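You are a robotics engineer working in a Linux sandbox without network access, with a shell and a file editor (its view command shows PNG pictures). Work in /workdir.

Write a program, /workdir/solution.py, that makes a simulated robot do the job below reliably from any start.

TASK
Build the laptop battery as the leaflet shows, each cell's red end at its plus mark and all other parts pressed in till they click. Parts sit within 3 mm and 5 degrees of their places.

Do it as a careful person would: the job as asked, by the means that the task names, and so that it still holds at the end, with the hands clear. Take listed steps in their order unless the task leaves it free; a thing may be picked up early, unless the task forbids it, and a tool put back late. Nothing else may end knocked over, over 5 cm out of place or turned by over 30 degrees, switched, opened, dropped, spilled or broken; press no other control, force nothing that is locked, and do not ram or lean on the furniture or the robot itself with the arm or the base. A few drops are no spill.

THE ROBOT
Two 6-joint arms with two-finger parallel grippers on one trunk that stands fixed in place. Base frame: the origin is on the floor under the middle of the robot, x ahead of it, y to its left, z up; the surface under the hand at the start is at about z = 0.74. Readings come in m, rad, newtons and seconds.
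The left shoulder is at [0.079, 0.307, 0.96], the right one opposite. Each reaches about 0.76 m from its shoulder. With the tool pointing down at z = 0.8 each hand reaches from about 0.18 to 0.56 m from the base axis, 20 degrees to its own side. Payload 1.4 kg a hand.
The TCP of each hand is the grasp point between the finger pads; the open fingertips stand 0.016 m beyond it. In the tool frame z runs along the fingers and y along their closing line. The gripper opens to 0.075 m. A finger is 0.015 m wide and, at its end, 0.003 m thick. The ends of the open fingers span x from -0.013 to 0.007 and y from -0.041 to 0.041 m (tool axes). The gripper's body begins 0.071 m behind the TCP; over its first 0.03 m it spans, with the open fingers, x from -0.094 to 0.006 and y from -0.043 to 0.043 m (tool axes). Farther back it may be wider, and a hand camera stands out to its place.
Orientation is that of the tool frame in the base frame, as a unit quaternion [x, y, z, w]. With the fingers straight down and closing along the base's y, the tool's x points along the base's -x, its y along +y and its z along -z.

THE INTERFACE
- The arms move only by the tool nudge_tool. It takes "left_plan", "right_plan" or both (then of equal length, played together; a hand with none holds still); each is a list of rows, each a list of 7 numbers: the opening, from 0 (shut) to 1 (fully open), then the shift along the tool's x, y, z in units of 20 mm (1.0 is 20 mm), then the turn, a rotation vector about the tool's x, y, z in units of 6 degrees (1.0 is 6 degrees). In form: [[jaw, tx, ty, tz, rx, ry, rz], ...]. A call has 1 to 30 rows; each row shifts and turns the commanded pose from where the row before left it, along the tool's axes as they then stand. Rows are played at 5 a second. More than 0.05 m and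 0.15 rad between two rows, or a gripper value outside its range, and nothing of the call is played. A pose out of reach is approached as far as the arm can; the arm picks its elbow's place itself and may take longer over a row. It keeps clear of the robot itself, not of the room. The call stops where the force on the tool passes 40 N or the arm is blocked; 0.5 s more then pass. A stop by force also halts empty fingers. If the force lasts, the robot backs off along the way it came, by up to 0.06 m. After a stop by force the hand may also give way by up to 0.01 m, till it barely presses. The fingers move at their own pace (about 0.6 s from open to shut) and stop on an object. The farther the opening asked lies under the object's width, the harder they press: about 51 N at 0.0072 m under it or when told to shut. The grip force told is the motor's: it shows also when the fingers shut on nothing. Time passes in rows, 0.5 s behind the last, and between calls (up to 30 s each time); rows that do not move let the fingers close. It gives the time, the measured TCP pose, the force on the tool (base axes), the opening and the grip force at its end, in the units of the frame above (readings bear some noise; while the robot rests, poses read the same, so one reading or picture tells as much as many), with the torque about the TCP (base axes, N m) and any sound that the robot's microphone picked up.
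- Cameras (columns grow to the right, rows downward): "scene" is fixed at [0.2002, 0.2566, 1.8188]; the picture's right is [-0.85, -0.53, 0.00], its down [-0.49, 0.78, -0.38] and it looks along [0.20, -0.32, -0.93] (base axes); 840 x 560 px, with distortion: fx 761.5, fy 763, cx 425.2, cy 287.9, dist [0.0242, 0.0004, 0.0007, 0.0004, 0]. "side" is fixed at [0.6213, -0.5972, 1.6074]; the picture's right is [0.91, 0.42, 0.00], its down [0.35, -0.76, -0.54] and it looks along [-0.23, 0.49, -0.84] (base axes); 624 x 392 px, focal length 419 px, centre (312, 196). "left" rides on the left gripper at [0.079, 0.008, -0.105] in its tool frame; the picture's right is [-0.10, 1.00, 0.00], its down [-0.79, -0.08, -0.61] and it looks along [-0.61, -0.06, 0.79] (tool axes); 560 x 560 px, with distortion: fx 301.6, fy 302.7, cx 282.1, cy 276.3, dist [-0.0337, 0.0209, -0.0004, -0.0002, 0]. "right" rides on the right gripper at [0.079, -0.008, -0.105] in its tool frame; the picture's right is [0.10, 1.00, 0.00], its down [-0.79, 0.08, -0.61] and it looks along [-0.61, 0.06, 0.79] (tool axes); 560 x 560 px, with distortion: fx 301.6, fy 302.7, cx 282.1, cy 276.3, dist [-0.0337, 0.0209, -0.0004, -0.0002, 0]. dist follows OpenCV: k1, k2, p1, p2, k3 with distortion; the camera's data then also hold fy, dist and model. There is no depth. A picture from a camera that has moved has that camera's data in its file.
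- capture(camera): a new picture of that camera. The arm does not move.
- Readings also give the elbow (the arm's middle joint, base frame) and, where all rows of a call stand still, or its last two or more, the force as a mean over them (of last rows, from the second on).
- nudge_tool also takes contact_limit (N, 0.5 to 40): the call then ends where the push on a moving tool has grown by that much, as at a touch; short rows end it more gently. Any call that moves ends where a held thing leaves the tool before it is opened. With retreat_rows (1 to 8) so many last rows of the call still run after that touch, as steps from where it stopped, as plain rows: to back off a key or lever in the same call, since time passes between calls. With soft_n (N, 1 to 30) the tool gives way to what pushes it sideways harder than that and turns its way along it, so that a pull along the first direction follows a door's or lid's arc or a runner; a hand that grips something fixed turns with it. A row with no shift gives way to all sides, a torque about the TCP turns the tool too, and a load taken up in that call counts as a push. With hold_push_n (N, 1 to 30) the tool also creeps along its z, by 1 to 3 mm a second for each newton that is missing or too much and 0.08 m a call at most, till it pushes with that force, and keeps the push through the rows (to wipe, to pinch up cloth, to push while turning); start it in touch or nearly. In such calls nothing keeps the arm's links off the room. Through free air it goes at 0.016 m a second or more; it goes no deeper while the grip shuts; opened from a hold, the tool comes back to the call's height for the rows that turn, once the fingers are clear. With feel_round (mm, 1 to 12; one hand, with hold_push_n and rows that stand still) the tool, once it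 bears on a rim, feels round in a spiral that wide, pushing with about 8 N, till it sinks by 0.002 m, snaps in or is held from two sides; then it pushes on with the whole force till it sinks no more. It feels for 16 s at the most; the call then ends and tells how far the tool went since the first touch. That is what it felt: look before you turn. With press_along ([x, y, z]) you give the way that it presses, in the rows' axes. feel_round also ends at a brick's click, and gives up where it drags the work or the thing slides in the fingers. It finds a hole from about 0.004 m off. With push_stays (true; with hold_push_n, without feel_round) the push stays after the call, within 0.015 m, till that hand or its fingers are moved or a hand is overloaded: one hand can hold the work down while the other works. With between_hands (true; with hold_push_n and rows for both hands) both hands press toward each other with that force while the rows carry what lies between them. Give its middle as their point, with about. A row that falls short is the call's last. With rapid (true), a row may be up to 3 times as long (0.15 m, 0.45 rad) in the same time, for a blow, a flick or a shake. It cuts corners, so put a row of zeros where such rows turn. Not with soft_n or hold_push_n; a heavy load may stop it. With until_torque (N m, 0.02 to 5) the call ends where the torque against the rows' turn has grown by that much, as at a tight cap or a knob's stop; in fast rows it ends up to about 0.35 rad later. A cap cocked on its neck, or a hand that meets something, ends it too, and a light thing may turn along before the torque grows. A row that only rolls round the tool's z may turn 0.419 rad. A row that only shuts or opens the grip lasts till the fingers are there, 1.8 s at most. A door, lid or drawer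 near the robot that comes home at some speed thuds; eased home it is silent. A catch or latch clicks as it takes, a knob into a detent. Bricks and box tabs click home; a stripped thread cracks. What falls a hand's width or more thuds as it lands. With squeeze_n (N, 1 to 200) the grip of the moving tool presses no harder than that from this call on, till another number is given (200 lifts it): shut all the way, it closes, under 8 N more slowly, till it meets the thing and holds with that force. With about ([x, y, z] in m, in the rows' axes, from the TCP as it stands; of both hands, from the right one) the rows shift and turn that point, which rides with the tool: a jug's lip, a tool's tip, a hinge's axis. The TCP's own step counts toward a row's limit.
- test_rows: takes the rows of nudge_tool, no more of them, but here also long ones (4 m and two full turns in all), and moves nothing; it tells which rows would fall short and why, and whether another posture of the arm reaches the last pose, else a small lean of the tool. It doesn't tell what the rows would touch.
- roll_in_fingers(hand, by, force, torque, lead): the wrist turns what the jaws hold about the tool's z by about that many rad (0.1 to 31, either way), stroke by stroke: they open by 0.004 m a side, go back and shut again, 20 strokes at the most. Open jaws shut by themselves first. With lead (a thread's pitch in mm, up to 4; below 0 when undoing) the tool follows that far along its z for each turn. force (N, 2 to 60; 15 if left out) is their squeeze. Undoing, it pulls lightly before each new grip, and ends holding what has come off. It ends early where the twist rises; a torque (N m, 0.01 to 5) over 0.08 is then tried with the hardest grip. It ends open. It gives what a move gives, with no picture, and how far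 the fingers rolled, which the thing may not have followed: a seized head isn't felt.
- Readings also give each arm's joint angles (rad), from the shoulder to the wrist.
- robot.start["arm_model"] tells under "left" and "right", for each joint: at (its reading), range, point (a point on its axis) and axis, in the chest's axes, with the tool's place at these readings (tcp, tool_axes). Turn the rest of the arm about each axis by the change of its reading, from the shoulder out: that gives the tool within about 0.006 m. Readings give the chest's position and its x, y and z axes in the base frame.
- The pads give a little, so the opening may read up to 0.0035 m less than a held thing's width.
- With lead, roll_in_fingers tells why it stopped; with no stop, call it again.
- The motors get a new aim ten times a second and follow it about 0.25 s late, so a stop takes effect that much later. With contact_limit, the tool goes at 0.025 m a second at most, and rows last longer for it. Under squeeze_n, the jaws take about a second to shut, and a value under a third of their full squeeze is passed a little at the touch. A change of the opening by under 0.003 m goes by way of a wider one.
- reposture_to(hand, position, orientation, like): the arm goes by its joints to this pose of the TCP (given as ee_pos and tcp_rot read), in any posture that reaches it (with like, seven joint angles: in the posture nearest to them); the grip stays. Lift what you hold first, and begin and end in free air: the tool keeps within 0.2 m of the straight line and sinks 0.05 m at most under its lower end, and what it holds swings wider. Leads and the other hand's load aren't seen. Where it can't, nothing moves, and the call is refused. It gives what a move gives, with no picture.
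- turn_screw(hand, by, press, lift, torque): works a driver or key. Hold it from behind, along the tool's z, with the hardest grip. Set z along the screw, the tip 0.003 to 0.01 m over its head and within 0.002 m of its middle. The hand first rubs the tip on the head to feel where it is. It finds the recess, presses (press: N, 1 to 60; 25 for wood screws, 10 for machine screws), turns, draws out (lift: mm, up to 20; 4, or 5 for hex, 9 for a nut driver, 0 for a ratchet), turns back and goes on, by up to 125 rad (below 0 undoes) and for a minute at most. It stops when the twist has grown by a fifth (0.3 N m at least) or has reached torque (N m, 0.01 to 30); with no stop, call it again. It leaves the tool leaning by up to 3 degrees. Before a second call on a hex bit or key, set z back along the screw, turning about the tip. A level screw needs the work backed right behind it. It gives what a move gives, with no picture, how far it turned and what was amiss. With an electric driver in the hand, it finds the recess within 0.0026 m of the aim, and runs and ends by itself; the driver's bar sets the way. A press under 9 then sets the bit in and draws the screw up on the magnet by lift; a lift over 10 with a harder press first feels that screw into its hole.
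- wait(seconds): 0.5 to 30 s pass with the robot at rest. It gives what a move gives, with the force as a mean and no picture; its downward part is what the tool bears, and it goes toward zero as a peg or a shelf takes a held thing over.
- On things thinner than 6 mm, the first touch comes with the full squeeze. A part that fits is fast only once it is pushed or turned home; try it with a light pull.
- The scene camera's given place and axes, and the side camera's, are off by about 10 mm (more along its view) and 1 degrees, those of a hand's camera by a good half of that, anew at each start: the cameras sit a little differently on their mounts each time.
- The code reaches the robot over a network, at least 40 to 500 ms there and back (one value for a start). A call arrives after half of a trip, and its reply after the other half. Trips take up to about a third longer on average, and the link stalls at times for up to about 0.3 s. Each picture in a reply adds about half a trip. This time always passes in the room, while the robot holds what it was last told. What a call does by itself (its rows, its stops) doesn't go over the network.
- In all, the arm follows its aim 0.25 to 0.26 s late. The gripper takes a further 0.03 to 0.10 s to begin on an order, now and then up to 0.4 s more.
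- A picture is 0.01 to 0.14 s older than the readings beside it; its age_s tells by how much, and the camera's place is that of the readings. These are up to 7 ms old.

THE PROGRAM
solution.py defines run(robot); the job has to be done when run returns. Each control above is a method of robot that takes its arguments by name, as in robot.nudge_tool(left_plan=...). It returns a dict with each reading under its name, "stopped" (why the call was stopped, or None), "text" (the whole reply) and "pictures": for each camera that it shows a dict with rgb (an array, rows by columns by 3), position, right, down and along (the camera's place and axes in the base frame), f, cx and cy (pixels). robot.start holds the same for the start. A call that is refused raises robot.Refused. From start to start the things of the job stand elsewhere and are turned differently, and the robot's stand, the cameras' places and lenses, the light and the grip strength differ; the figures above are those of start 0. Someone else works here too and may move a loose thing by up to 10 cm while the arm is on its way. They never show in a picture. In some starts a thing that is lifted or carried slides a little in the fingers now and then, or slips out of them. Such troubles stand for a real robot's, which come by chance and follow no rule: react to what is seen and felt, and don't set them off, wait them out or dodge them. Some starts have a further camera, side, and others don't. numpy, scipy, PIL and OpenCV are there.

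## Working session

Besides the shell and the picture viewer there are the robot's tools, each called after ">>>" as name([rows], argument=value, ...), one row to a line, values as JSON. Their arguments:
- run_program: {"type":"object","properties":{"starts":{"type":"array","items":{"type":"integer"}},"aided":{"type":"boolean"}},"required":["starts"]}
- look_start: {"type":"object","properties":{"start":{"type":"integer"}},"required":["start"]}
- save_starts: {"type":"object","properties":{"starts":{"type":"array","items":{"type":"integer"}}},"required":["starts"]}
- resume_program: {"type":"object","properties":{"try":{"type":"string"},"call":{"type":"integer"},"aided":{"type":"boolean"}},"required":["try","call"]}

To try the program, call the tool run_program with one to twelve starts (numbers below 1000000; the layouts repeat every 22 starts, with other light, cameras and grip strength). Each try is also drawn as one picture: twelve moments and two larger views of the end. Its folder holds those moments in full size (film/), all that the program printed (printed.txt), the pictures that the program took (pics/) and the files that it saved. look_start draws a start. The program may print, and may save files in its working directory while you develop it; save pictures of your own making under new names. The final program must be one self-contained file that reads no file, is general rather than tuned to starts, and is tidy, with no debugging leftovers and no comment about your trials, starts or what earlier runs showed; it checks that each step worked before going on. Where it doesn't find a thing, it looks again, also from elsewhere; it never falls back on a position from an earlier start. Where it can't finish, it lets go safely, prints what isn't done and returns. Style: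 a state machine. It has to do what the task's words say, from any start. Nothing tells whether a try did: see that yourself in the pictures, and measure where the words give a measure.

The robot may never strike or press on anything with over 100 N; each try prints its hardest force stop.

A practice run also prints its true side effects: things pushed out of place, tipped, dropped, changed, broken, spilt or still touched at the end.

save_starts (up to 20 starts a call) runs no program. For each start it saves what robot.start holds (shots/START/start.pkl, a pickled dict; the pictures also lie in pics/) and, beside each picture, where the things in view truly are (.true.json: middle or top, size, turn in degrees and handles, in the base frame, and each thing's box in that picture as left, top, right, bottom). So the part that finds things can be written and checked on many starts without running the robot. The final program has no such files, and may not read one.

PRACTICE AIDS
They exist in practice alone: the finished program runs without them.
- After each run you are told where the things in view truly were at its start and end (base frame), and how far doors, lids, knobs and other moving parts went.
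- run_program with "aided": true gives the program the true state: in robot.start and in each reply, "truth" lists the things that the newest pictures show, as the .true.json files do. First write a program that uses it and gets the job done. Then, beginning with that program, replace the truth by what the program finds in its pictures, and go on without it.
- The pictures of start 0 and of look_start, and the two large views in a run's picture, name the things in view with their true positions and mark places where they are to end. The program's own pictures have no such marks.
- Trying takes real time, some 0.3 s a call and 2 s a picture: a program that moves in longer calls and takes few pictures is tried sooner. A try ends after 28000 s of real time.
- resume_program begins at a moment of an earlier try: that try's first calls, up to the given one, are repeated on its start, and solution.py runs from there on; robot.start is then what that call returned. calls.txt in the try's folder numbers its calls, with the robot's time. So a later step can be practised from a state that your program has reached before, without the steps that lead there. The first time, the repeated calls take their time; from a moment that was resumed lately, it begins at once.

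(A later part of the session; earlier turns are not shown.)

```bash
        end = max(seat.kind.size[0] / 2 - 0.012, 0)
        for along, forces in ((0, (5, 10, 14)), (-end, (8, 16)), (end, (8, 16)), (0, (12, 24))):
            height = self.tap(seat, along, forces)
            if self.clicked():
                return self.tick_off
            self.inspect(seat)
            if height > 3 * MM:
                self.loose.append(self.pick.part)
                return self.choose
        print(f"No click was heard from the {seat.kind.name}, though it lies at its depth.")
        return self.tick_off

    def tick_off(self):
        self.fitted.append(self.seats.pop(0))
        self.tries = 0
        return self.choose

    def recover(self):
        """Go on after a move that was stopped."""
        self.jolts += 1
        if self.jolts > 30 or self.table is None:
            raise GiveUp("the arm keeps being stopped")
        if self.hold is not None and not self.holding():
            place = self.arm.pose[:3, 3]
            return self.lose(place)
        self.rise(0.03)
        return self.choose if self.hold is None else self.set_down

    def finish(self):
        self.park()
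        return None


def say(*words, **more):
    pass


def run(robot):
    job = Job(robot)
    job.run(job.survey)
E
cat > wrap.py <<'E'
exec(open('/workdir/dev.py').read())
import os,traceback
STOP=eval(open('/workdir/opts.txt').read())
class P(pickle.Pickler):
    def persistent_id(s,o):
        if isinstance(o,Rec): return 'robot'
        if isinstance(o,Kind): return ('k',ALLK.index(o))
        if isinstance(o,Seat): return ('s',LEAFLET.index(o))
class U(pickle.Unpickler):
    def persistent_load(s,i): return s.robot if i=='robot' else ALLK[i[1]] if i[0]=='k' else LEAFLET[i[1]]
def loadjob(path,robot=None):
    import gzip
    u=U(gzip.open(path,'rb')); u.robot=robot; return u.load()
def run(robot):
    import gzip
    robot=Rec(robot); log=open('log.txt','w'); t0=time.time(); S=type('S',(),{})(); S.view=None; S.heard=0; os.makedirs('o',exist_ok=True); os.makedirs('j',exist_ok=True)
    state='survey'
    if STOP.get('resume'):
        run_,n=STOP['resume']; f=glob.glob('/workdir/runs/%s*/j/%04d_*.pkl'%(run_,n))[-1]; job=loadjob(f,robot); state=f.split('/')[-1][5:-4]; robot.n=n
    else: job=Job(robot)
    def fmt(w):
        if isinstance(w,np.ndarray): return '['+' '.join('%.*f'%(1 if abs(w).max()>1.2 else 3,x) for x in w.ravel())+']'
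        return '%.3g'%w if isinstance(w,(float,np.floating)) else str(w)
    def say(*words,view=None,shown=None,goal=None,job=None,pick=0,views=None,J=job):
        words=list(words); A=J.arm
        if view is not None:
            S.view=view
            if J.table is None: return
            words.append('pic%d'%robot.n)
            if STOP.get('truth') and J.seats:
                k=J.seats[0].kind; c=A.pose[:2,3]
                words+=[(t['centre'],t['yaw'],t['tilt']) for t in robot.last.get('truth',[]) if k.name.split()[-1] in t['name'] and np.linalg.norm(np.array(t['centre'][:2])-c)<0.05]
        if shown is not None:
            im=overlay(S.view,shown+J.bodies(J.pick and J.pick.part),2); cv2.imwrite('o/%04d.jpg'%robot.n,im[100:900,160:960,::-1],[1,85])
        if goal is not None and J.hold is not None: words+=[mmdeg(inv(goal)@J.held_pose()),'F',A.force]
        if job is not None:
            words+=['call',robot.n,'t%.0f'%robot.last['clock'],'real%.0f cpu%.0f'%(time.time()-t0,time.process_time()),len(J.fitted),J.seats[0].kind.name if J.seats else '']
            if words[1] in ('choose','carry','set_down','search','check','press'):
                with gzip.open('j/%04d_%s.pkl'%(robot.n,words[1]),'wb',1) as f: P(f).dump(J)
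            if len(J.fitted)>=STOP.get('n',99) or time.time()-t0>STOP.get('time',1e9): raise GiveUp('dev stop')
        if pick:
            T=pick.part.pose@pick.grip; z=T[:3,2]; words+=[pick.arm.hand,pick.cost,'direct' if pick.direct else 'STAGED',pick.part.pose[:3,3],'yaw %.0f'%np.degrees(yaw_of(pick.part.pose)),'tilt %.0f'%np.degrees(np.arccos(-z[2])),'toolyaw %.0f'%(np.degrees(np.arctan2(T[1,1],T[0,1]))-90),'open %.1f w %.1f'%(pick.opening*1e3,pick.width*1e3),'along %.0f'%(apply(pick.grip,[.001,0,.013])[0]*1e3)]
        if views is not None:
            vs=[]
            for v in views:
                import copy; v=copy.copy(v); v.tone=v.tone.astype(np.float16); vs.append(v)
            if STOP.get('views'): pickle.dump(dict(views=vs,jig=J.jig.pose),open('survey.pkl','wb'))
        if robot.sounds: words+=['HEARD']+robot.sounds; robot.sounds=[]
        print(*map(fmt,words),file=log,flush=True)
    prog.say=say
    try: job.run(getattr(job,state))
    except Exception: traceback.print_exc(file=log); print(traceback.format_exc()[-300:])
    print('fitted',len(job.fitted),'calls',robot.n,'real %.0f'%(time.time()-t0))
E
python - <<'E'
p='/workdir/dev.py'; s=open(p).read()
s=s.replace("s.f=open('rec.pkl','wb'); s.n=0; s.last=robot.start; s._put('start',{},robot.start)","s.f=open('rec.pkl','wb'); s.n=0; s.sounds=[]; s.last=robot.start; s._put('start',{},robot.start)")
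s=s.replace("s._put(name,kw,r); s.last=r; return r","s._put(name,kw,r); s.last=r; s.sounds+=[r['heard']] if r.get('heard') else []; return r")
s=s.replace("{k:{**p,'rgb':cv2.imencode('.png',np.ascontiguousarray(p['rgb']),[cv2.IMWRITE_PNG_COMPRESSION,1])[1]} for k,p","{k:{**p,'rgb':cv2.imencode('.jpg',np.ascontiguousarray(p['rgb']),[1,95])[1]} for k,p")
open(p,'w').write(s)
E
echo "exec(open('/workdir/wrap.py').read())" > solution.py; echo "dict(n=4,truth=1,views=1)" > opts.txt; df -h /workdir | tail -1; du -sh runs; export OMP_NUM_THREADS=1; python -c "exec(open('wrap.py').read())"; cat runs/019_start0/calls.txt | head -3; python - <<'E'
exec(open('/workdir/dev.py').read())
print({str(r.get('heard')) for n,k,r in records('018') } if glob.glob('/workdir/runs/018*/rec.pkl') else None)
E
```

```text
/dev/vda        252G  2.9G   79G   4% /
1.2G	runs
1 3.5 s nudge_tool
2 3.7 s capture
3 8.1 s nudge_tool
{'None', 'snap'}
```

```bash
cd /workdir; ls; wc -l src/*.py
```

```text
__pycache__
a.txt
b.txt
build.py
cal0.pkl
cams0.pkl
cols.pkl
dev.py
exp1.py
exp2.py
geo.py
opts.txt
parts0.pkl
parts1.pkl
peek.py
pics
plot.py
poses0.pkl
prog.py
runs
sh.py
shots
solution.py
src
start0
t1.py
t2.py
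t3.py
t4.py
t5.py
t6.py
t7.py
t8.py
t9.py
traypar.pkl
trays.pkl
v
wrap.py
  190 src/a_base.py
   60 src/b_cam.py
  204 src/c_track.py
   82 src/d_grip.py
   96 src/e_parts.py
  229 src/f_see.py
   68 src/f_table.py
  150 src/g_cal.py
  196 src/h_arm.py
  175 src/k_plan.py
  480 src/m_job.py
 1930 total
```

```bash
cd /workdir; cat src/a_base.py src/b_cam.py src/c_track.py src/d_grip.py
```

```text
import math
import time

import cv2
import numpy as np
from scipy.optimize import least_squares
from scipy.spatial.transform import Rotation

MM = 0.001
DEGREE = math.pi / 180
UP = np.array([0.0, 0.0, 1.0])


# ---------------------------------------------------------------- geometry

def unit(v):
    v = np.asarray(v, float)
    return v / np.linalg.norm(v, axis=-1, keepdims=True)


def rot(vec):
    return cv2.Rodrigues(np.asarray(vec, float).reshape(3, 1))[0]


def rotvec(R):
    return Rotation.from_matrix(R).as_rotvec()


def rot_z(a):
    return rot([0.0, 0.0, a])


def pose(R=None, p=(0.0, 0.0, 0.0)):
    """A pose, or a stack of poses, from rotations and places."""
    R = np.eye(3) if R is None else R
    T = np.zeros(np.broadcast_shapes(R.shape[:-2], np.shape(p)[:-1]) + (4, 4))
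    T[..., :3, :3], T[..., :3, 3], T[..., 3, 3] = R, p, 1
    return T


def pointing(yaw, pitch=0.0, lean=0.0):
    """The tool's orientation, from degrees: pitch swings its tip along the way of yaw, lean along its closing line."""
    angles = np.stack(np.broadcast_arrays(yaw, np.negative(pitch), lean), -1)
    return Rotation.from_euler("ZYX", angles, degrees=True).as_matrix() * [-1, 1, -1]


def choices(*values):
    """All combinations of some values, as one array for each."""
    return [grid.ravel() for grid in np.meshgrid(*values, indexing="ij")]


def inv(T):
    return pose(T[:3, :3].T, -T[:3, :3].T @ T[:3, 3])


def apply(T, P):
    return np.asarray(P, float) @ T[:3, :3].T + T[:3, 3]


def shifted(T, d):
    return pose(T[..., :3, :3], T[..., :3, 3] + np.asarray(d, float))


def twist(x):
    return pose(rot(x[3:]), x[:3])


def untwist(T):
    return np.r_[T[:3, 3], rotvec(T[:3, :3])]


def doubt(*sizes):
    """The covariance of a pose from three deviations in mm and three in degrees."""
    return np.diag((np.array(sizes, float) * ([MM] * 3 + [DEGREE] * 3)) ** 2)


def carry(T):
    """The matrix that takes a small motion (shift, turn) from the frame T into the frame that T is given in."""
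    R, out = T[:3, :3], np.zeros((6, 6))
    out[:3, :3] = out[3:, 3:] = R
    out[:3, 3:] = np.cross(T[:3, 3], R.T).T
    return out


def yaw_of(T):
    return math.atan2(T[1, 0], T[0, 0])


def wrap(a, period=2 * math.pi):
    return (a + period / 2) % period - period / 2


def gap(A, B):
    """Distance and angle between two poses."""
    return np.linalg.norm(A[:3, 3] - B[:3, 3]), np.linalg.norm(rotvec(A[:3, :3].T @ B[:3, :3]))


def blend(A, B, s):
    turn = rotvec(A[:3, :3].T @ B[:3, :3])
    return pose(A[:3, :3] @ rot(s * turn), A[:3, 3] + s * (B[:3, 3] - A[:3, 3]))


class Kinematics:
    """Forward and inverse kinematics of one arm, from robot.start["arm_model"]."""

    JOINTS = [0, 1, 3, 4, 5, 6]

    def __init__(self, model, chest):
        pick = self.JOINTS
        self.at = np.array(model["at"])[pick]
        self.low, self.high = np.array(model["range"])[pick].T
        self.points = apply(chest, np.array(model["point"])[pick])
        self.axes = unit(np.array(model["axis"])[pick] @ chest[:3, :3].T)
        u, _, vt = np.linalg.svd(np.array(model["tool_axes"]).T)
        self.tool = chest @ pose(u @ vt, model["tcp"])
        P, A = self.points, self.axes
        along = np.linalg.lstsq(np.c_[A[4], -A[5]], P[5] - P[4], rcond=None)[0]
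        wrist = P[5] + along[1] * A[5]
        self.wrist_in_tool = apply(inv(self.tool), wrist)
        self.base = P[0]
        out = unit(np.cross(A[1], UP))
        self.azimuth = math.atan2(out[1], out[0])
        flat = [complex((p - P[0]) @ out, p[2]) for p in (P[1], P[2], P[3], wrist)]
        self.shoulder = flat[0]
        self.links = np.diff(flat)
        self.low[2] = self.at[2] - np.angle(self.links[0] / self.links[1]) + 0.12
        self.lean = math.asin(self.tool[:3, 2] @ A[1])
        self.heading = complex(self.tool[:3, 2] @ out, self.tool[2, 2])
        self.heading /= abs(self.heading)
        self.lean_sign = np.sign(np.cross(A[4], self.tool[:3, 2]) @ A[1])
        self.roll_sign = np.sign(A[5] @ self.tool[:3, 2])
        self.roll = math.atan2(A[1] @ self.tool[:3, 0], A[1] @ self.tool[:3, 1])

    def frames(self, q):
        """The motion of each link away from the model's posture."""
        T, out = np.eye(4), []
        for p, a, d in zip(self.points, self.axes, q - self.at):
            R = rot(a * d)
            T = T @ pose(R, p - R @ p)
            out.append(T)
        return out

    def forward(self, q):
        return self.frames(q)[-1] @ self.tool

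    def jacobian(self, q):
        frames = self.frames(q)
        tip = (frames[-1] @ self.tool)[:3, 3]
        axes = np.array([F[:3, :3] @ a for F, a in zip(frames, self.axes)])
        points = np.array([apply(F, p) for F, p in zip(frames, self.points)])
        return np.c_[np.cross(axes, tip - points), axes].T

    def room(self, q):
        """How far (rad) joint angles are from the nearest limit."""
        return np.minimum(q - self.low, self.high - q).min(-1)

    def solve(self, T):
        """Joint angles for a stack of poses; the elbow is straight for those that are too far."""
        R = T[..., :3, :3]
        w = R @ self.wrist_in_tool + T[..., :3, 3]
        d = w - self.base
        azimuth = np.arctan2(d[..., 1], d[..., 0])
        out = np.stack([np.cos(azimuth), np.sin(azimuth), 0 * azimuth], -1)
        side = np.stack([-np.sin(azimuth), np.cos(azimuth), 0 * azimuth], -1)
        z = R[..., 2]
        heading = (z * out).sum(-1) + 1j * z[..., 2]
        turn = heading / np.maximum(abs(heading), 1e-9) / self.heading
        reach = np.hypot(d[..., 0], d[..., 1]) + 1j * w[..., 2] - turn * self.links[2] - self.shoulder
        a, b = abs(self.links[:2])
        cosine = (abs(reach) ** 2 - a * a - b * b) / (2 * a * b)
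        bend = np.arccos(np.clip(cosine, -1, 1))
        upper = np.angle(reach) + np.arctan2(b * np.sin(bend), a + b * np.cos(bend))
        first = wrap(np.angle(self.links[0]) - upper)
        second = wrap(np.angle(self.links[1]) - upper + bend)
        lean = np.arcsin(np.clip((z * side).sum(-1), -1, 1))
        roll = np.arctan2((side * R[..., 0]).sum(-1), (side * R[..., 1]).sum(-1))
        q = self.at + np.stack([self.axes[0, 2] * (azimuth - self.azimuth), first, second - first,
                                wrap(-np.angle(turn) - second), self.lean_sign * (lean - self.lean),
                                self.roll_sign * (roll - self.roll)], -1)
        q[..., 5] = wrap(q[..., 5])
        return q

    def inverse(self, T):
        """Joint angles for one pose, polished on the full model."""
        q = self.solve(T)
        if self.room(q) > 0:
            now = self.forward(q)
            miss = np.r_[T[:3, 3] - now[:3, 3], rotvec(T[:3, :3] @ now[:3, :3].T)]
            q = q + np.linalg.solve(self.jacobian(q), miss)
        return q


# ---------------------------------------------------------------- cameras

class View:
    """One picture, as tones (roots of the colours), with its lens and the camera's pose T (columns: right, down, along)."""

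    def __init__(self, picture, balance=1.0):
        self.tone = np.sqrt(picture["rgb"] * balance + 4).astype(np.float32)
        self.height, self.width = self.tone.shape[:2]
        small = cv2.resize(np.uint8(np.minimum(self.tone * 14, 255)), None, fx=0.25, fy=0.25, interpolation=cv2.INTER_AREA)
        self.median = cv2.medianBlur(small, 19) / np.float32(14)
        self.hidden, self.plain = np.zeros((self.height, self.width), bool), None
        u, _, vt = np.linalg.svd(np.array([picture[k] for k in ("right", "down", "along")], float).T)
        self.told = pose(u @ vt, picture["position"])
        self.T = self.told.copy()
        self.focal = np.array([picture["f"], picture.get("fy", picture["f"])], float)
        self.centre = np.array([picture["cx"], picture["cy"]], float)
        self.dist = np.array(picture.get("dist", np.zeros(5)), float)

    @property
    def ground(self):
        """The picture without the small things in it."""
        return cv2.resize(self.median, (self.width, self.height))

    def _distort(self, xy):
        k1, k2, p1, p2, k3 = self.dist
        x, y = xy[..., 0], xy[..., 1]
        r2 = np.minimum(x * x + y * y, 4.0)
        s = 1 + r2 * (k1 + r2 * (k2 + r2 * k3))
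        return np.stack([x * s + 2 * p1 * x * y + p2 * (r2 + 2 * x * x),
                         y * s + 2 * p2 * x * y + p1 * (r2 + 2 * y * y)], -1)

    def pixels(self, C):
        """Pixels of points given in the camera's own frame."""
        return self._distort(C[..., :2] / np.maximum(C[..., 2:], 1e-3)) * self.focal + self.centre

    def project(self, P):
        return self.pixels(apply(inv(self.T), P))

    def sights(self, uv):
        """Lines of sight (z = 1) of pixels, in the camera's own frame."""
        goal = (np.asarray(uv, float) - self.centre) / self.focal
        xy = goal.copy()
        for _ in range(6):
            xy += goal - self._distort(xy)
        return np.concatenate([xy, np.ones(xy.shape[:-1] + (1,))], -1)

    def on_plane(self, uv, z):
        rays = self.sights(uv) @ self.T[:3, :3].T
        return self.T[:3, 3] + rays * ((z - self.T[2, 3]) / np.minimum(rays[..., 2], -1e-3))[..., None]

    def inside(self, uv, margin=0):
        return ((uv >= margin) & (uv <= (self.width - 1 - margin, self.height - 1 - margin))).all(-1)

    def clear(self, uv):
        """Which pixels lie in the picture and show no part of the gripper."""
        ok = self.inside(uv, 5)
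        ok[ok] = ~self.hidden[np.round(uv[ok, 1]).astype(int), np.round(uv[ok, 0]).astype(int)]
        return ok


# ---------------------------------------------------------------- model fitting

COLOURS = {
    "tray": (70, 68, 70), "rim": (92, 90, 100), "jig": (185, 180, 168), "plus": (215, 85, 70), "minus": (205, 200, 200),
    "orange": (205, 124, 68), "steel": (120, 140, 145), "board": (64, 120, 90), "chip": (62, 62, 58),
    "white": (225, 224, 222), "gold": (140, 112, 75), "blue": (65, 100, 160), "lamp": (185, 215, 195),
    "yellow": (198, 165, 62), "green": (64, 160, 116), "red": (180, 64, 60), "lid": (54, 53, 54), "hole": (18, 22, 30),
    "label": (212, 214, 215), "grey": (136, 137, 146), "mat": (80, 110, 138),
}
SIDE_SHADE = np.array([0.46, 0.50, 0.62])


class Shape:
    """Boxes (colour, x0, x1, y0, y1, z0, z1), in mm; if round, the rods along x that fill them."""

    def __init__(self, solids, round_=False, spacing=1.5):
        box = np.array([s[1:] for s in solids], float).reshape(-1, 3, 2) * MM
        self.low, self.high = box.min(2), box.max(2)
        self.colours = np.array([COLOURS[s[0]] for s in solids], float)
        self.round = round_
        self.least, self.most = self.low.min(0), self.high.max(0)
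        self.size = self.most - self.least
        self.corners = np.array([[x, y, z] for x in (0, 1) for y in (0, 1) for z in (0, 1)]) * self.size + self.least
        rows = []
        for i, size in enumerate(self.high - self.low):
            for axis in np.nonzero(size > 1.2 * MM)[0]:
                b, c = (axis + 1) % 3, (axis + 2) % 3
                n = max(1, round(size[axis] / MM / spacing))
                for u in (0, 1)[int(size[b] < 0.3 * MM):]:
                    for w in (0, 1)[int(size[c] < 0.3 * MM):]:
                        rows += [(i, axis, *np.roll([(k + 0.5) / n, u, w], axis)) for k in range(n)]
        rows = np.array(rows)
        self.solid, self.axis, self.share = rows[:, 0].astype(int), rows[:, 1].astype(int), rows[:, 2:]
        self.points = self.low[self.solid] + self.share * (self.high - self.low)[self.solid]

    def edges(self, eye):
        """Points on the edges and outlines as seen from eye, and the edges' directions."""
        if not self.round:
            return self.points, np.eye(3)[self.axis]
        points, ways = [], []
        a = np.linspace(0, 2 * math.pi, 40, endpoint=False)
        for low, high in zip(self.low, self.high):
            r = high[1]
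            for x in (low[0], high[0]):
                points.append(np.c_[x + 0 * a, r * np.cos(a), r * np.sin(a)])
                ways.append(np.c_[0 * a, -np.sin(a), np.cos(a)])
            xs = np.arange(low[0] + MM, high[0] - 0.5 * MM, 2 * MM)
            for side in (-1, 1):
                b = math.atan2(eye[2], eye[1]) + side * math.acos(min(1.0, r / math.hypot(eye[1], eye[2])))
                points.append(np.c_[xs, 0 * xs + r * math.cos(b), 0 * xs + r * math.sin(b)])
                ways.append(np.tile([1.0, 0.0, 0.0], (len(xs), 1)))
        return np.vstack(points), np.vstack(ways)

    def cast(self, eye, rays):
        """Distance (in ray lengths), solid and axis of the face that each ray meets first."""
        rays = np.where(abs(rays) < 1e-9, 1e-9, rays).astype(np.float32)
        low, high = (self.low - eye).astype(np.float32), (self.high - eye).astype(np.float32)
        enter, leave = [], []
        for k in range(1 if self.round else 3):
            a, b = low[:, k] / rays[:, k:k + 1], high[:, k] / rays[:, k:k + 1]
            enter.append(np.minimum(a, b))
            leave.append(np.maximum(a, b))
        if self.round:
            a = (rays[:, 1:].astype(float) ** 2).sum(1)[:, None]
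            b = (rays[:, 1:] @ eye[1:])[:, None]
            square = b * b - a * (eye[1:] @ eye[1:] - self.high[:, 1] ** 2)
            root = np.sqrt(np.maximum(square, 0))
            enter.append((-b - root) / a)
            leave.append(np.where(square > 0, (root - b) / a, -1))
        near, far = enter[0], leave[0]
        for a, b in zip(enter[1:], leave[1:]):
            near, far = np.maximum(near, a), np.minimum(far, b)
        near = np.where((far >= near) & (near > 0), near, np.inf)
        rows, solid = np.arange(len(rays)), near.argmin(1)
        return near[rows, solid], solid, np.argmax([e[rows, solid] for e in enter], 0)


def cast(view, bodies, sights):
    """For lines of sight of a view: depth, number of the face met (-1: none) and its likely colour."""
    depth, face, colour = np.full(len(sights), np.inf), np.full(len(sights), -1), np.zeros((len(sights), 3))
    for number, (shape, T) in enumerate(bodies):
        D = inv(T) @ view.T
        eye, rays = D[:3, 3], sights @ D[:3, :3].T
        safe = np.where(abs(rays) < 1e-9, 1e-9, rays)
        a, b = (shape.least - eye) / safe, (shape.most - eye) / safe
        k = np.nonzero(np.minimum(a, b).max(1) <= np.maximum(a, b).min(1))[0]
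        if not len(k):
            continue
        t, solid, axis = shape.cast(eye, rays[k])
        first = t < depth[k]
        k, t, solid, axis = k[first], t[first], solid[first], axis[first]
        facing = rays[k, axis] < 0
        level = np.maximum(T[2, axis] * np.where(facing, 1, -1), 0)
        if shape.round:
            normal = unit((eye + t[:, None] * rays[k]) * [0, 1, 1] + 1e-9)
            level = np.where(axis == 1, np.sqrt(np.maximum(normal @ T[2, :3], 0)), level)
            facing |= axis == 1
        depth[k], face[k] = t, number * 1000 + solid * 6 + axis * 2 + facing
        colour[k] = shape.colours[solid] * (SIDE_SHADE + level[:, None] * (1 - SIDE_SHADE))
    return depth, face, colour


PROFILE = np.arange(-2.75, 2.8, 0.5)


def edge_matches(view, moving, others, reach, learn, most=700):
    """Match the colour profiles across the visible model edges with the picture.

    Gives the edge points, their normals in the picture, and each one's candidate shifts and their merits."""
    bodies = moving + others
    points, ways = [], []
    for shape, T in moving:
        P, W = shape.edges(apply(inv(T), view.T[:3, 3]))
        points.append(apply(T, P))
        ways.append(W @ T[:3, :3].T)
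    points, ways = np.vstack(points), np.vstack(ways)
    C = apply(inv(view.T), points)
    uv = view.pixels(C)
    k = np.nonzero((C[:, 2] > 0.03) & view.clear(uv))[0]
    k = k[np.random.default_rng(0).permutation(len(k))[:5 * most]]
    k = k[cast(view, bodies, C[k] / C[k, 2:])[0] > C[k, 2] - 0.4 * MM]
    along = view.project(points[k] + 1e-4 * ways[k]) - uv[k]
    along /= np.maximum(np.linalg.norm(along, axis=1, keepdims=True), 1e-9)
    k, along = k[:most], along[:most]
    if len(k) < 6:
        return None
    points, uv, normal = points[k], uv[k], np.c_[-along[:, 1], along[:, 0]]
    spots = uv[:, None] + PROFILE[:, None] * normal[:, None]
    _, face, colour = cast(view, bodies, view.sights(spots.reshape(-1, 2)))
    face, colour = face.reshape(len(k), -1), np.sqrt(colour.reshape(len(k), -1, 3) + 4)

    steps = int(2 * reach) + 1
    offsets = np.arange(-steps - 5.5, steps + 6) * 0.5
    seen = 0
    for side in (-1, 0, 1):
        at = (uv[:, None] + side * along[:, None] + offsets[:, None] * normal[:, None]).astype(np.float32)
        seen = seen + cv2.remap(view.tone, at[..., 0], at[..., 1], cv2.INTER_LINEAR,
                                borderMode=cv2.BORDER_REPLICATE) / 3
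    here = seen[:, steps:steps + len(PROFILE)]
    if learn:
        padded = np.pad(face, ((0, 0), (2, 2)), mode="edge")
        core = (padded[:, :-4] == face) & (padded[:, 4:] == face) & (padded[:, 3:-1] == face)
        for f in np.unique(face[core]):
            if f >= 0 and (core & (face == f)).sum() >= 6:
                colour[face == f] = np.median(here[core & (face == f)], 0)
    behind = np.where((PROFILE < 0)[None, :, None], seen[:, None, 0], seen[:, None, -1])
    if learn:
        behind = np.where((PROFILE < 0)[None, :, None], here[:, None, 0], here[:, None, -1])
    colour = np.where((face < 0)[..., None], behind, colour)
    model = (colour + 0.5 * (np.r_["1", colour[:, :1], colour[:, :-1]] + np.r_["1", colour[:, 1:], colour[:, -1:]])) / 2
    model -= model.mean(1, keepdims=True)
    energy = (model ** 2).sum((1, 2))
    real = (energy > 1.5) & (abs(colour[:, 5] - colour[:, 6]).sum(1) > 0.4)
    if real.sum() < 6:
        return None
    windows = np.lib.stride_tricks.sliding_window_view(seen[real], len(PROFILE), axis=1)
    windows = windows - windows.mean(3, keepdims=True)
    product = np.einsum("nsck,nkc->ns", windows, model[real])
    energy = energy[real, None]
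    match = product / np.sqrt(energy * ((windows ** 2).sum((2, 3)) + 0.6 + 0.04 * energy))
    a, b, c = product[:, :-2], product[:, 1:-1], product[:, 2:]
    shift = 0.5 * (np.arange(1 - steps, steps) + np.clip(0.5 * (a - c) / np.minimum(a - 2 * b + c, -1e-6), -1, 1))
    merit = np.where((b > a) & (b >= c), np.clip((match[:, 1:-1] - 0.45) / 0.45, 0, 1) ** 2, 0)
    best = np.argsort(-merit, 1)[:, :4]
    return points[real], normal[real], np.take_along_axis(shift, best, 1), np.take_along_axis(merit, best, 1)


def fit_motion(view, moving, others, frame, spread, reaches, gain=1.0):
    """The rigid motion of the moving bodies that lays their edges on the picture's.

    spread is its prior covariance (shift, turn) in the axes of frame. Gives the motion, the share of
    edge points that match, and the information matrix of the picture alone."""
    x, prior = np.zeros(6), np.linalg.inv(spread)
    share, information, back = 0.0, np.zeros((6, 6)), inv(frame)
    for turn, reach in enumerate(reaches):
        M = frame @ twist(x) @ back
        found = edge_matches(view, [(s, M @ T) for s, T in moving], others, reach, turn > 0 and reach < 4)
        if found is None:
            return M, 0.0, np.zeros((6, 6))
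        points, normal, shift, merit = found
        local, uv = apply(inv(M @ frame), points), view.project(points)
        J = np.stack([((view.project(apply(frame @ twist(x + 1e-5 * e), local)) - uv) * normal).sum(1) / 1e-5
                      for e in np.eye(6)], 1)
        expected = np.zeros(len(J))
        if reach >= 4:
            grid = np.mgrid[-reach:reach + 0.1, -reach:reach + 0.1].reshape(2, -1)
            table = np.arange(-1.5 * reach, 1.5 * reach + 0.6, 0.5)
            votes = (merit[..., None] * np.exp(-0.5 * ((shift[..., None] - table) / (0.8 + reach / 8)) ** 2)).max(1)
            index = np.round((normal @ grid - table[0]) * 2).astype(int)
            score = np.take_along_axis(votes, index, 1).sum(0) * (1 - 0.08 * (grid ** 2).sum(0) / reach ** 2)
            expected = normal @ grid[:, score.argmax()]
        for width in np.geomspace(max(reach / 3, 0.9), 0.6, 8):
            weight = merit * np.exp(-0.5 * ((shift - expected[:, None]) / width) ** 2)
            weight /= weight.sum(1, keepdims=True) + 0.15
            total = weight.sum(1)
            scale = gain / max(width, 0.8) ** 2
            information = scale * (J * total[:, None]).T @ J
            step = np.linalg.solve(information + prior, scale * J.T @ (weight * shift).sum(1) - prior @ x)
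            expected = J @ step
        x += step
        share = float(((merit > 0.25) & (abs(shift - expected[:, None]) < 1.0)).any(1).mean())
    return frame @ twist(x) @ back, share, information


# ---------------------------------------------------------------- the gripper in its own camera

TIP = 16 * MM
FULL_OPENING = 0.075
FINGER_Z = np.array([-62.0, -50.0, -38.0, -11.2, -8.0, 6.0, 12.0, 16.0]) * MM
FINGER_THICK = np.array([27.0, 25.0, 18.6, 7.44, 6.87, 4.4, 3.34, 2.63]) * MM
FINGER_BACK = np.array([-60.0, -52.0, -43.4, -25.1, -22.9, -13.0, -7.1, -3.9]) * MM
FINGER_FRONT = 7 * MM


def finger_section(z):
    return np.interp(z, FINGER_Z, FINGER_THICK), np.interp(z, FINGER_Z, FINGER_BACK)


def finger_outline(opening):
    """Points on the fingers' outlines (tool frame), the outlines' directions, and the way out of the finger."""
    points, ways, outs = [], [], []
    z = np.linspace(15 * MM, -37 * MM, 40)
    thick, back = finger_section(z)
    for s in (-1, 1):
        lines = [(np.c_[FINGER_FRONT + 0 * z, s * (opening / 2 + thick), z], (0, s, 0)),
                 (np.c_[back, s * opening / 2 + 0 * z, z], (0, -s, 0)),
                 (np.array([[FINGER_FRONT, s * (opening / 2 + t), TIP] for t in np.linspace(0.8, 2, 12) * MM]), (0, 0, 1))]
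        for line, out in lines:
            points.append(line)
            ways.append(unit(np.gradient(line, axis=0)))
            outs.append(np.tile(out, (len(line), 1)))
    return np.vstack(points), np.vstack(ways), np.vstack(outs)


def fit_mount(views, mount, opening):
    """The camera's true pose in the tool frame, from the fingers' outline in pictures with one opening."""
    view, tone = views[0], np.mean([v.tone.mean(2) for v in views], 0)
    points, ways, outs = finger_outline(opening)
    x, prior = np.zeros(6), np.diag(1 / np.array([0.006] * 3 + [0.01] * 3) ** 2)

    def place(x):
        return pose(rot(x[3:]) @ mount[:3, :3], mount[:3, 3] + x[:3])

    def pixels(x, P):
        return view.pixels(apply(inv(place(x)), P))

    for turn, reach in enumerate((50, 8, 4, 2, 2)):
        uv = pixels(x, points)
        along = unit(pixels(x, points + 1e-4 * ways) - uv)
        normal = np.c_[-along[:, 1], along[:, 0]]
        normal *= np.sign(((pixels(x, points + 1e-4 * outs) - uv) * normal).sum(1))[:, None]
        J = np.stack([((pixels(x + 1e-5 * e, points) - uv) * normal).sum(1) / 1e-5 for e in np.eye(6)], 1)
        shifts = np.arange(-reach - 1, reach + 1.01, 0.25)
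        at = (uv[:, None] + shifts[:, None] * normal[:, None]).astype(np.float32)
        profile = cv2.remap(tone, at[..., 0], at[..., 1], cv2.INTER_CUBIC)
        dark = np.percentile(cv2.remap(tone, *(uv - 3 * normal).astype(np.float32).T[:, :, None], cv2.INTER_LINEAR), 20)
        rise = (profile[:, 8:] - profile[:, :-8]) * np.clip((dark + 3.0 - profile[:, :-8]) / 1.5, 0, 1)
        if turn == 0:
            grid = np.mgrid[-18:18.1:1.0, -13:13.1:0.8, -20:20.1:1.25].reshape(3, -1) * MM
            soft = cv2.GaussianBlur(np.clip(rise, 0, 2), (0, 1), 5)
            moved = ((view.pixels(apply(inv(mount), points[::2, None] - grid.T)) - uv[::2, None]) * normal[::2, None]).sum(2)
            index = np.clip(np.round((moved + reach) * 4).astype(int), 0, soft.shape[1] - 1)
            x[:3] = grid[:, np.take_along_axis(soft[::2], index, 1).sum(0).argmax()]
            continue
        shift, good, step = shifts[4:-4][rise.argmax(1)], rise.max(1) > 0.6, np.zeros(6)
        for _ in range(8):
            weight = good / (1 + ((shift - J @ step) / (reach / 5)) ** 2)
            step = np.linalg.solve((J.T * weight) @ J + prior, J.T @ (weight * shift) - prior @ x)
        x += step
    return place(x), float((good & (abs(shift - J @ step) < 0.8)).mean())


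def gripper_mask(view, mount, opening):
    """The pixels that the fingers and the gripper's body cover."""
    mask, to_camera = np.zeros((view.height, view.width), np.uint8), inv(mount)
    hulls = [np.array([[x, y, z] for x in (-0.07, 0.008) for y in (-0.07, -0.02, 0.02, 0.07) for z in (-0.06, -0.1)])]
    for s in (-1, 1):
        rings = [[[x, s * (opening / 2 + y), z] for x in (back, FINGER_FRONT) for y in (0, thick)]
                 for z, thick, back in zip(FINGER_Z, FINGER_THICK, FINGER_BACK)]
        hulls += [np.array(a + b) for a, b in zip(rings, rings[1:])]
    for hull in hulls:
        uv = np.clip(view.pixels(apply(to_camera, hull)), -2000, 2000)
        cv2.fillConvexPoly(mask, cv2.convexHull(np.round(uv).astype(np.int32)), 1)
    return cv2.dilate(mask, np.ones((5, 5), np.uint8)) > 0
```

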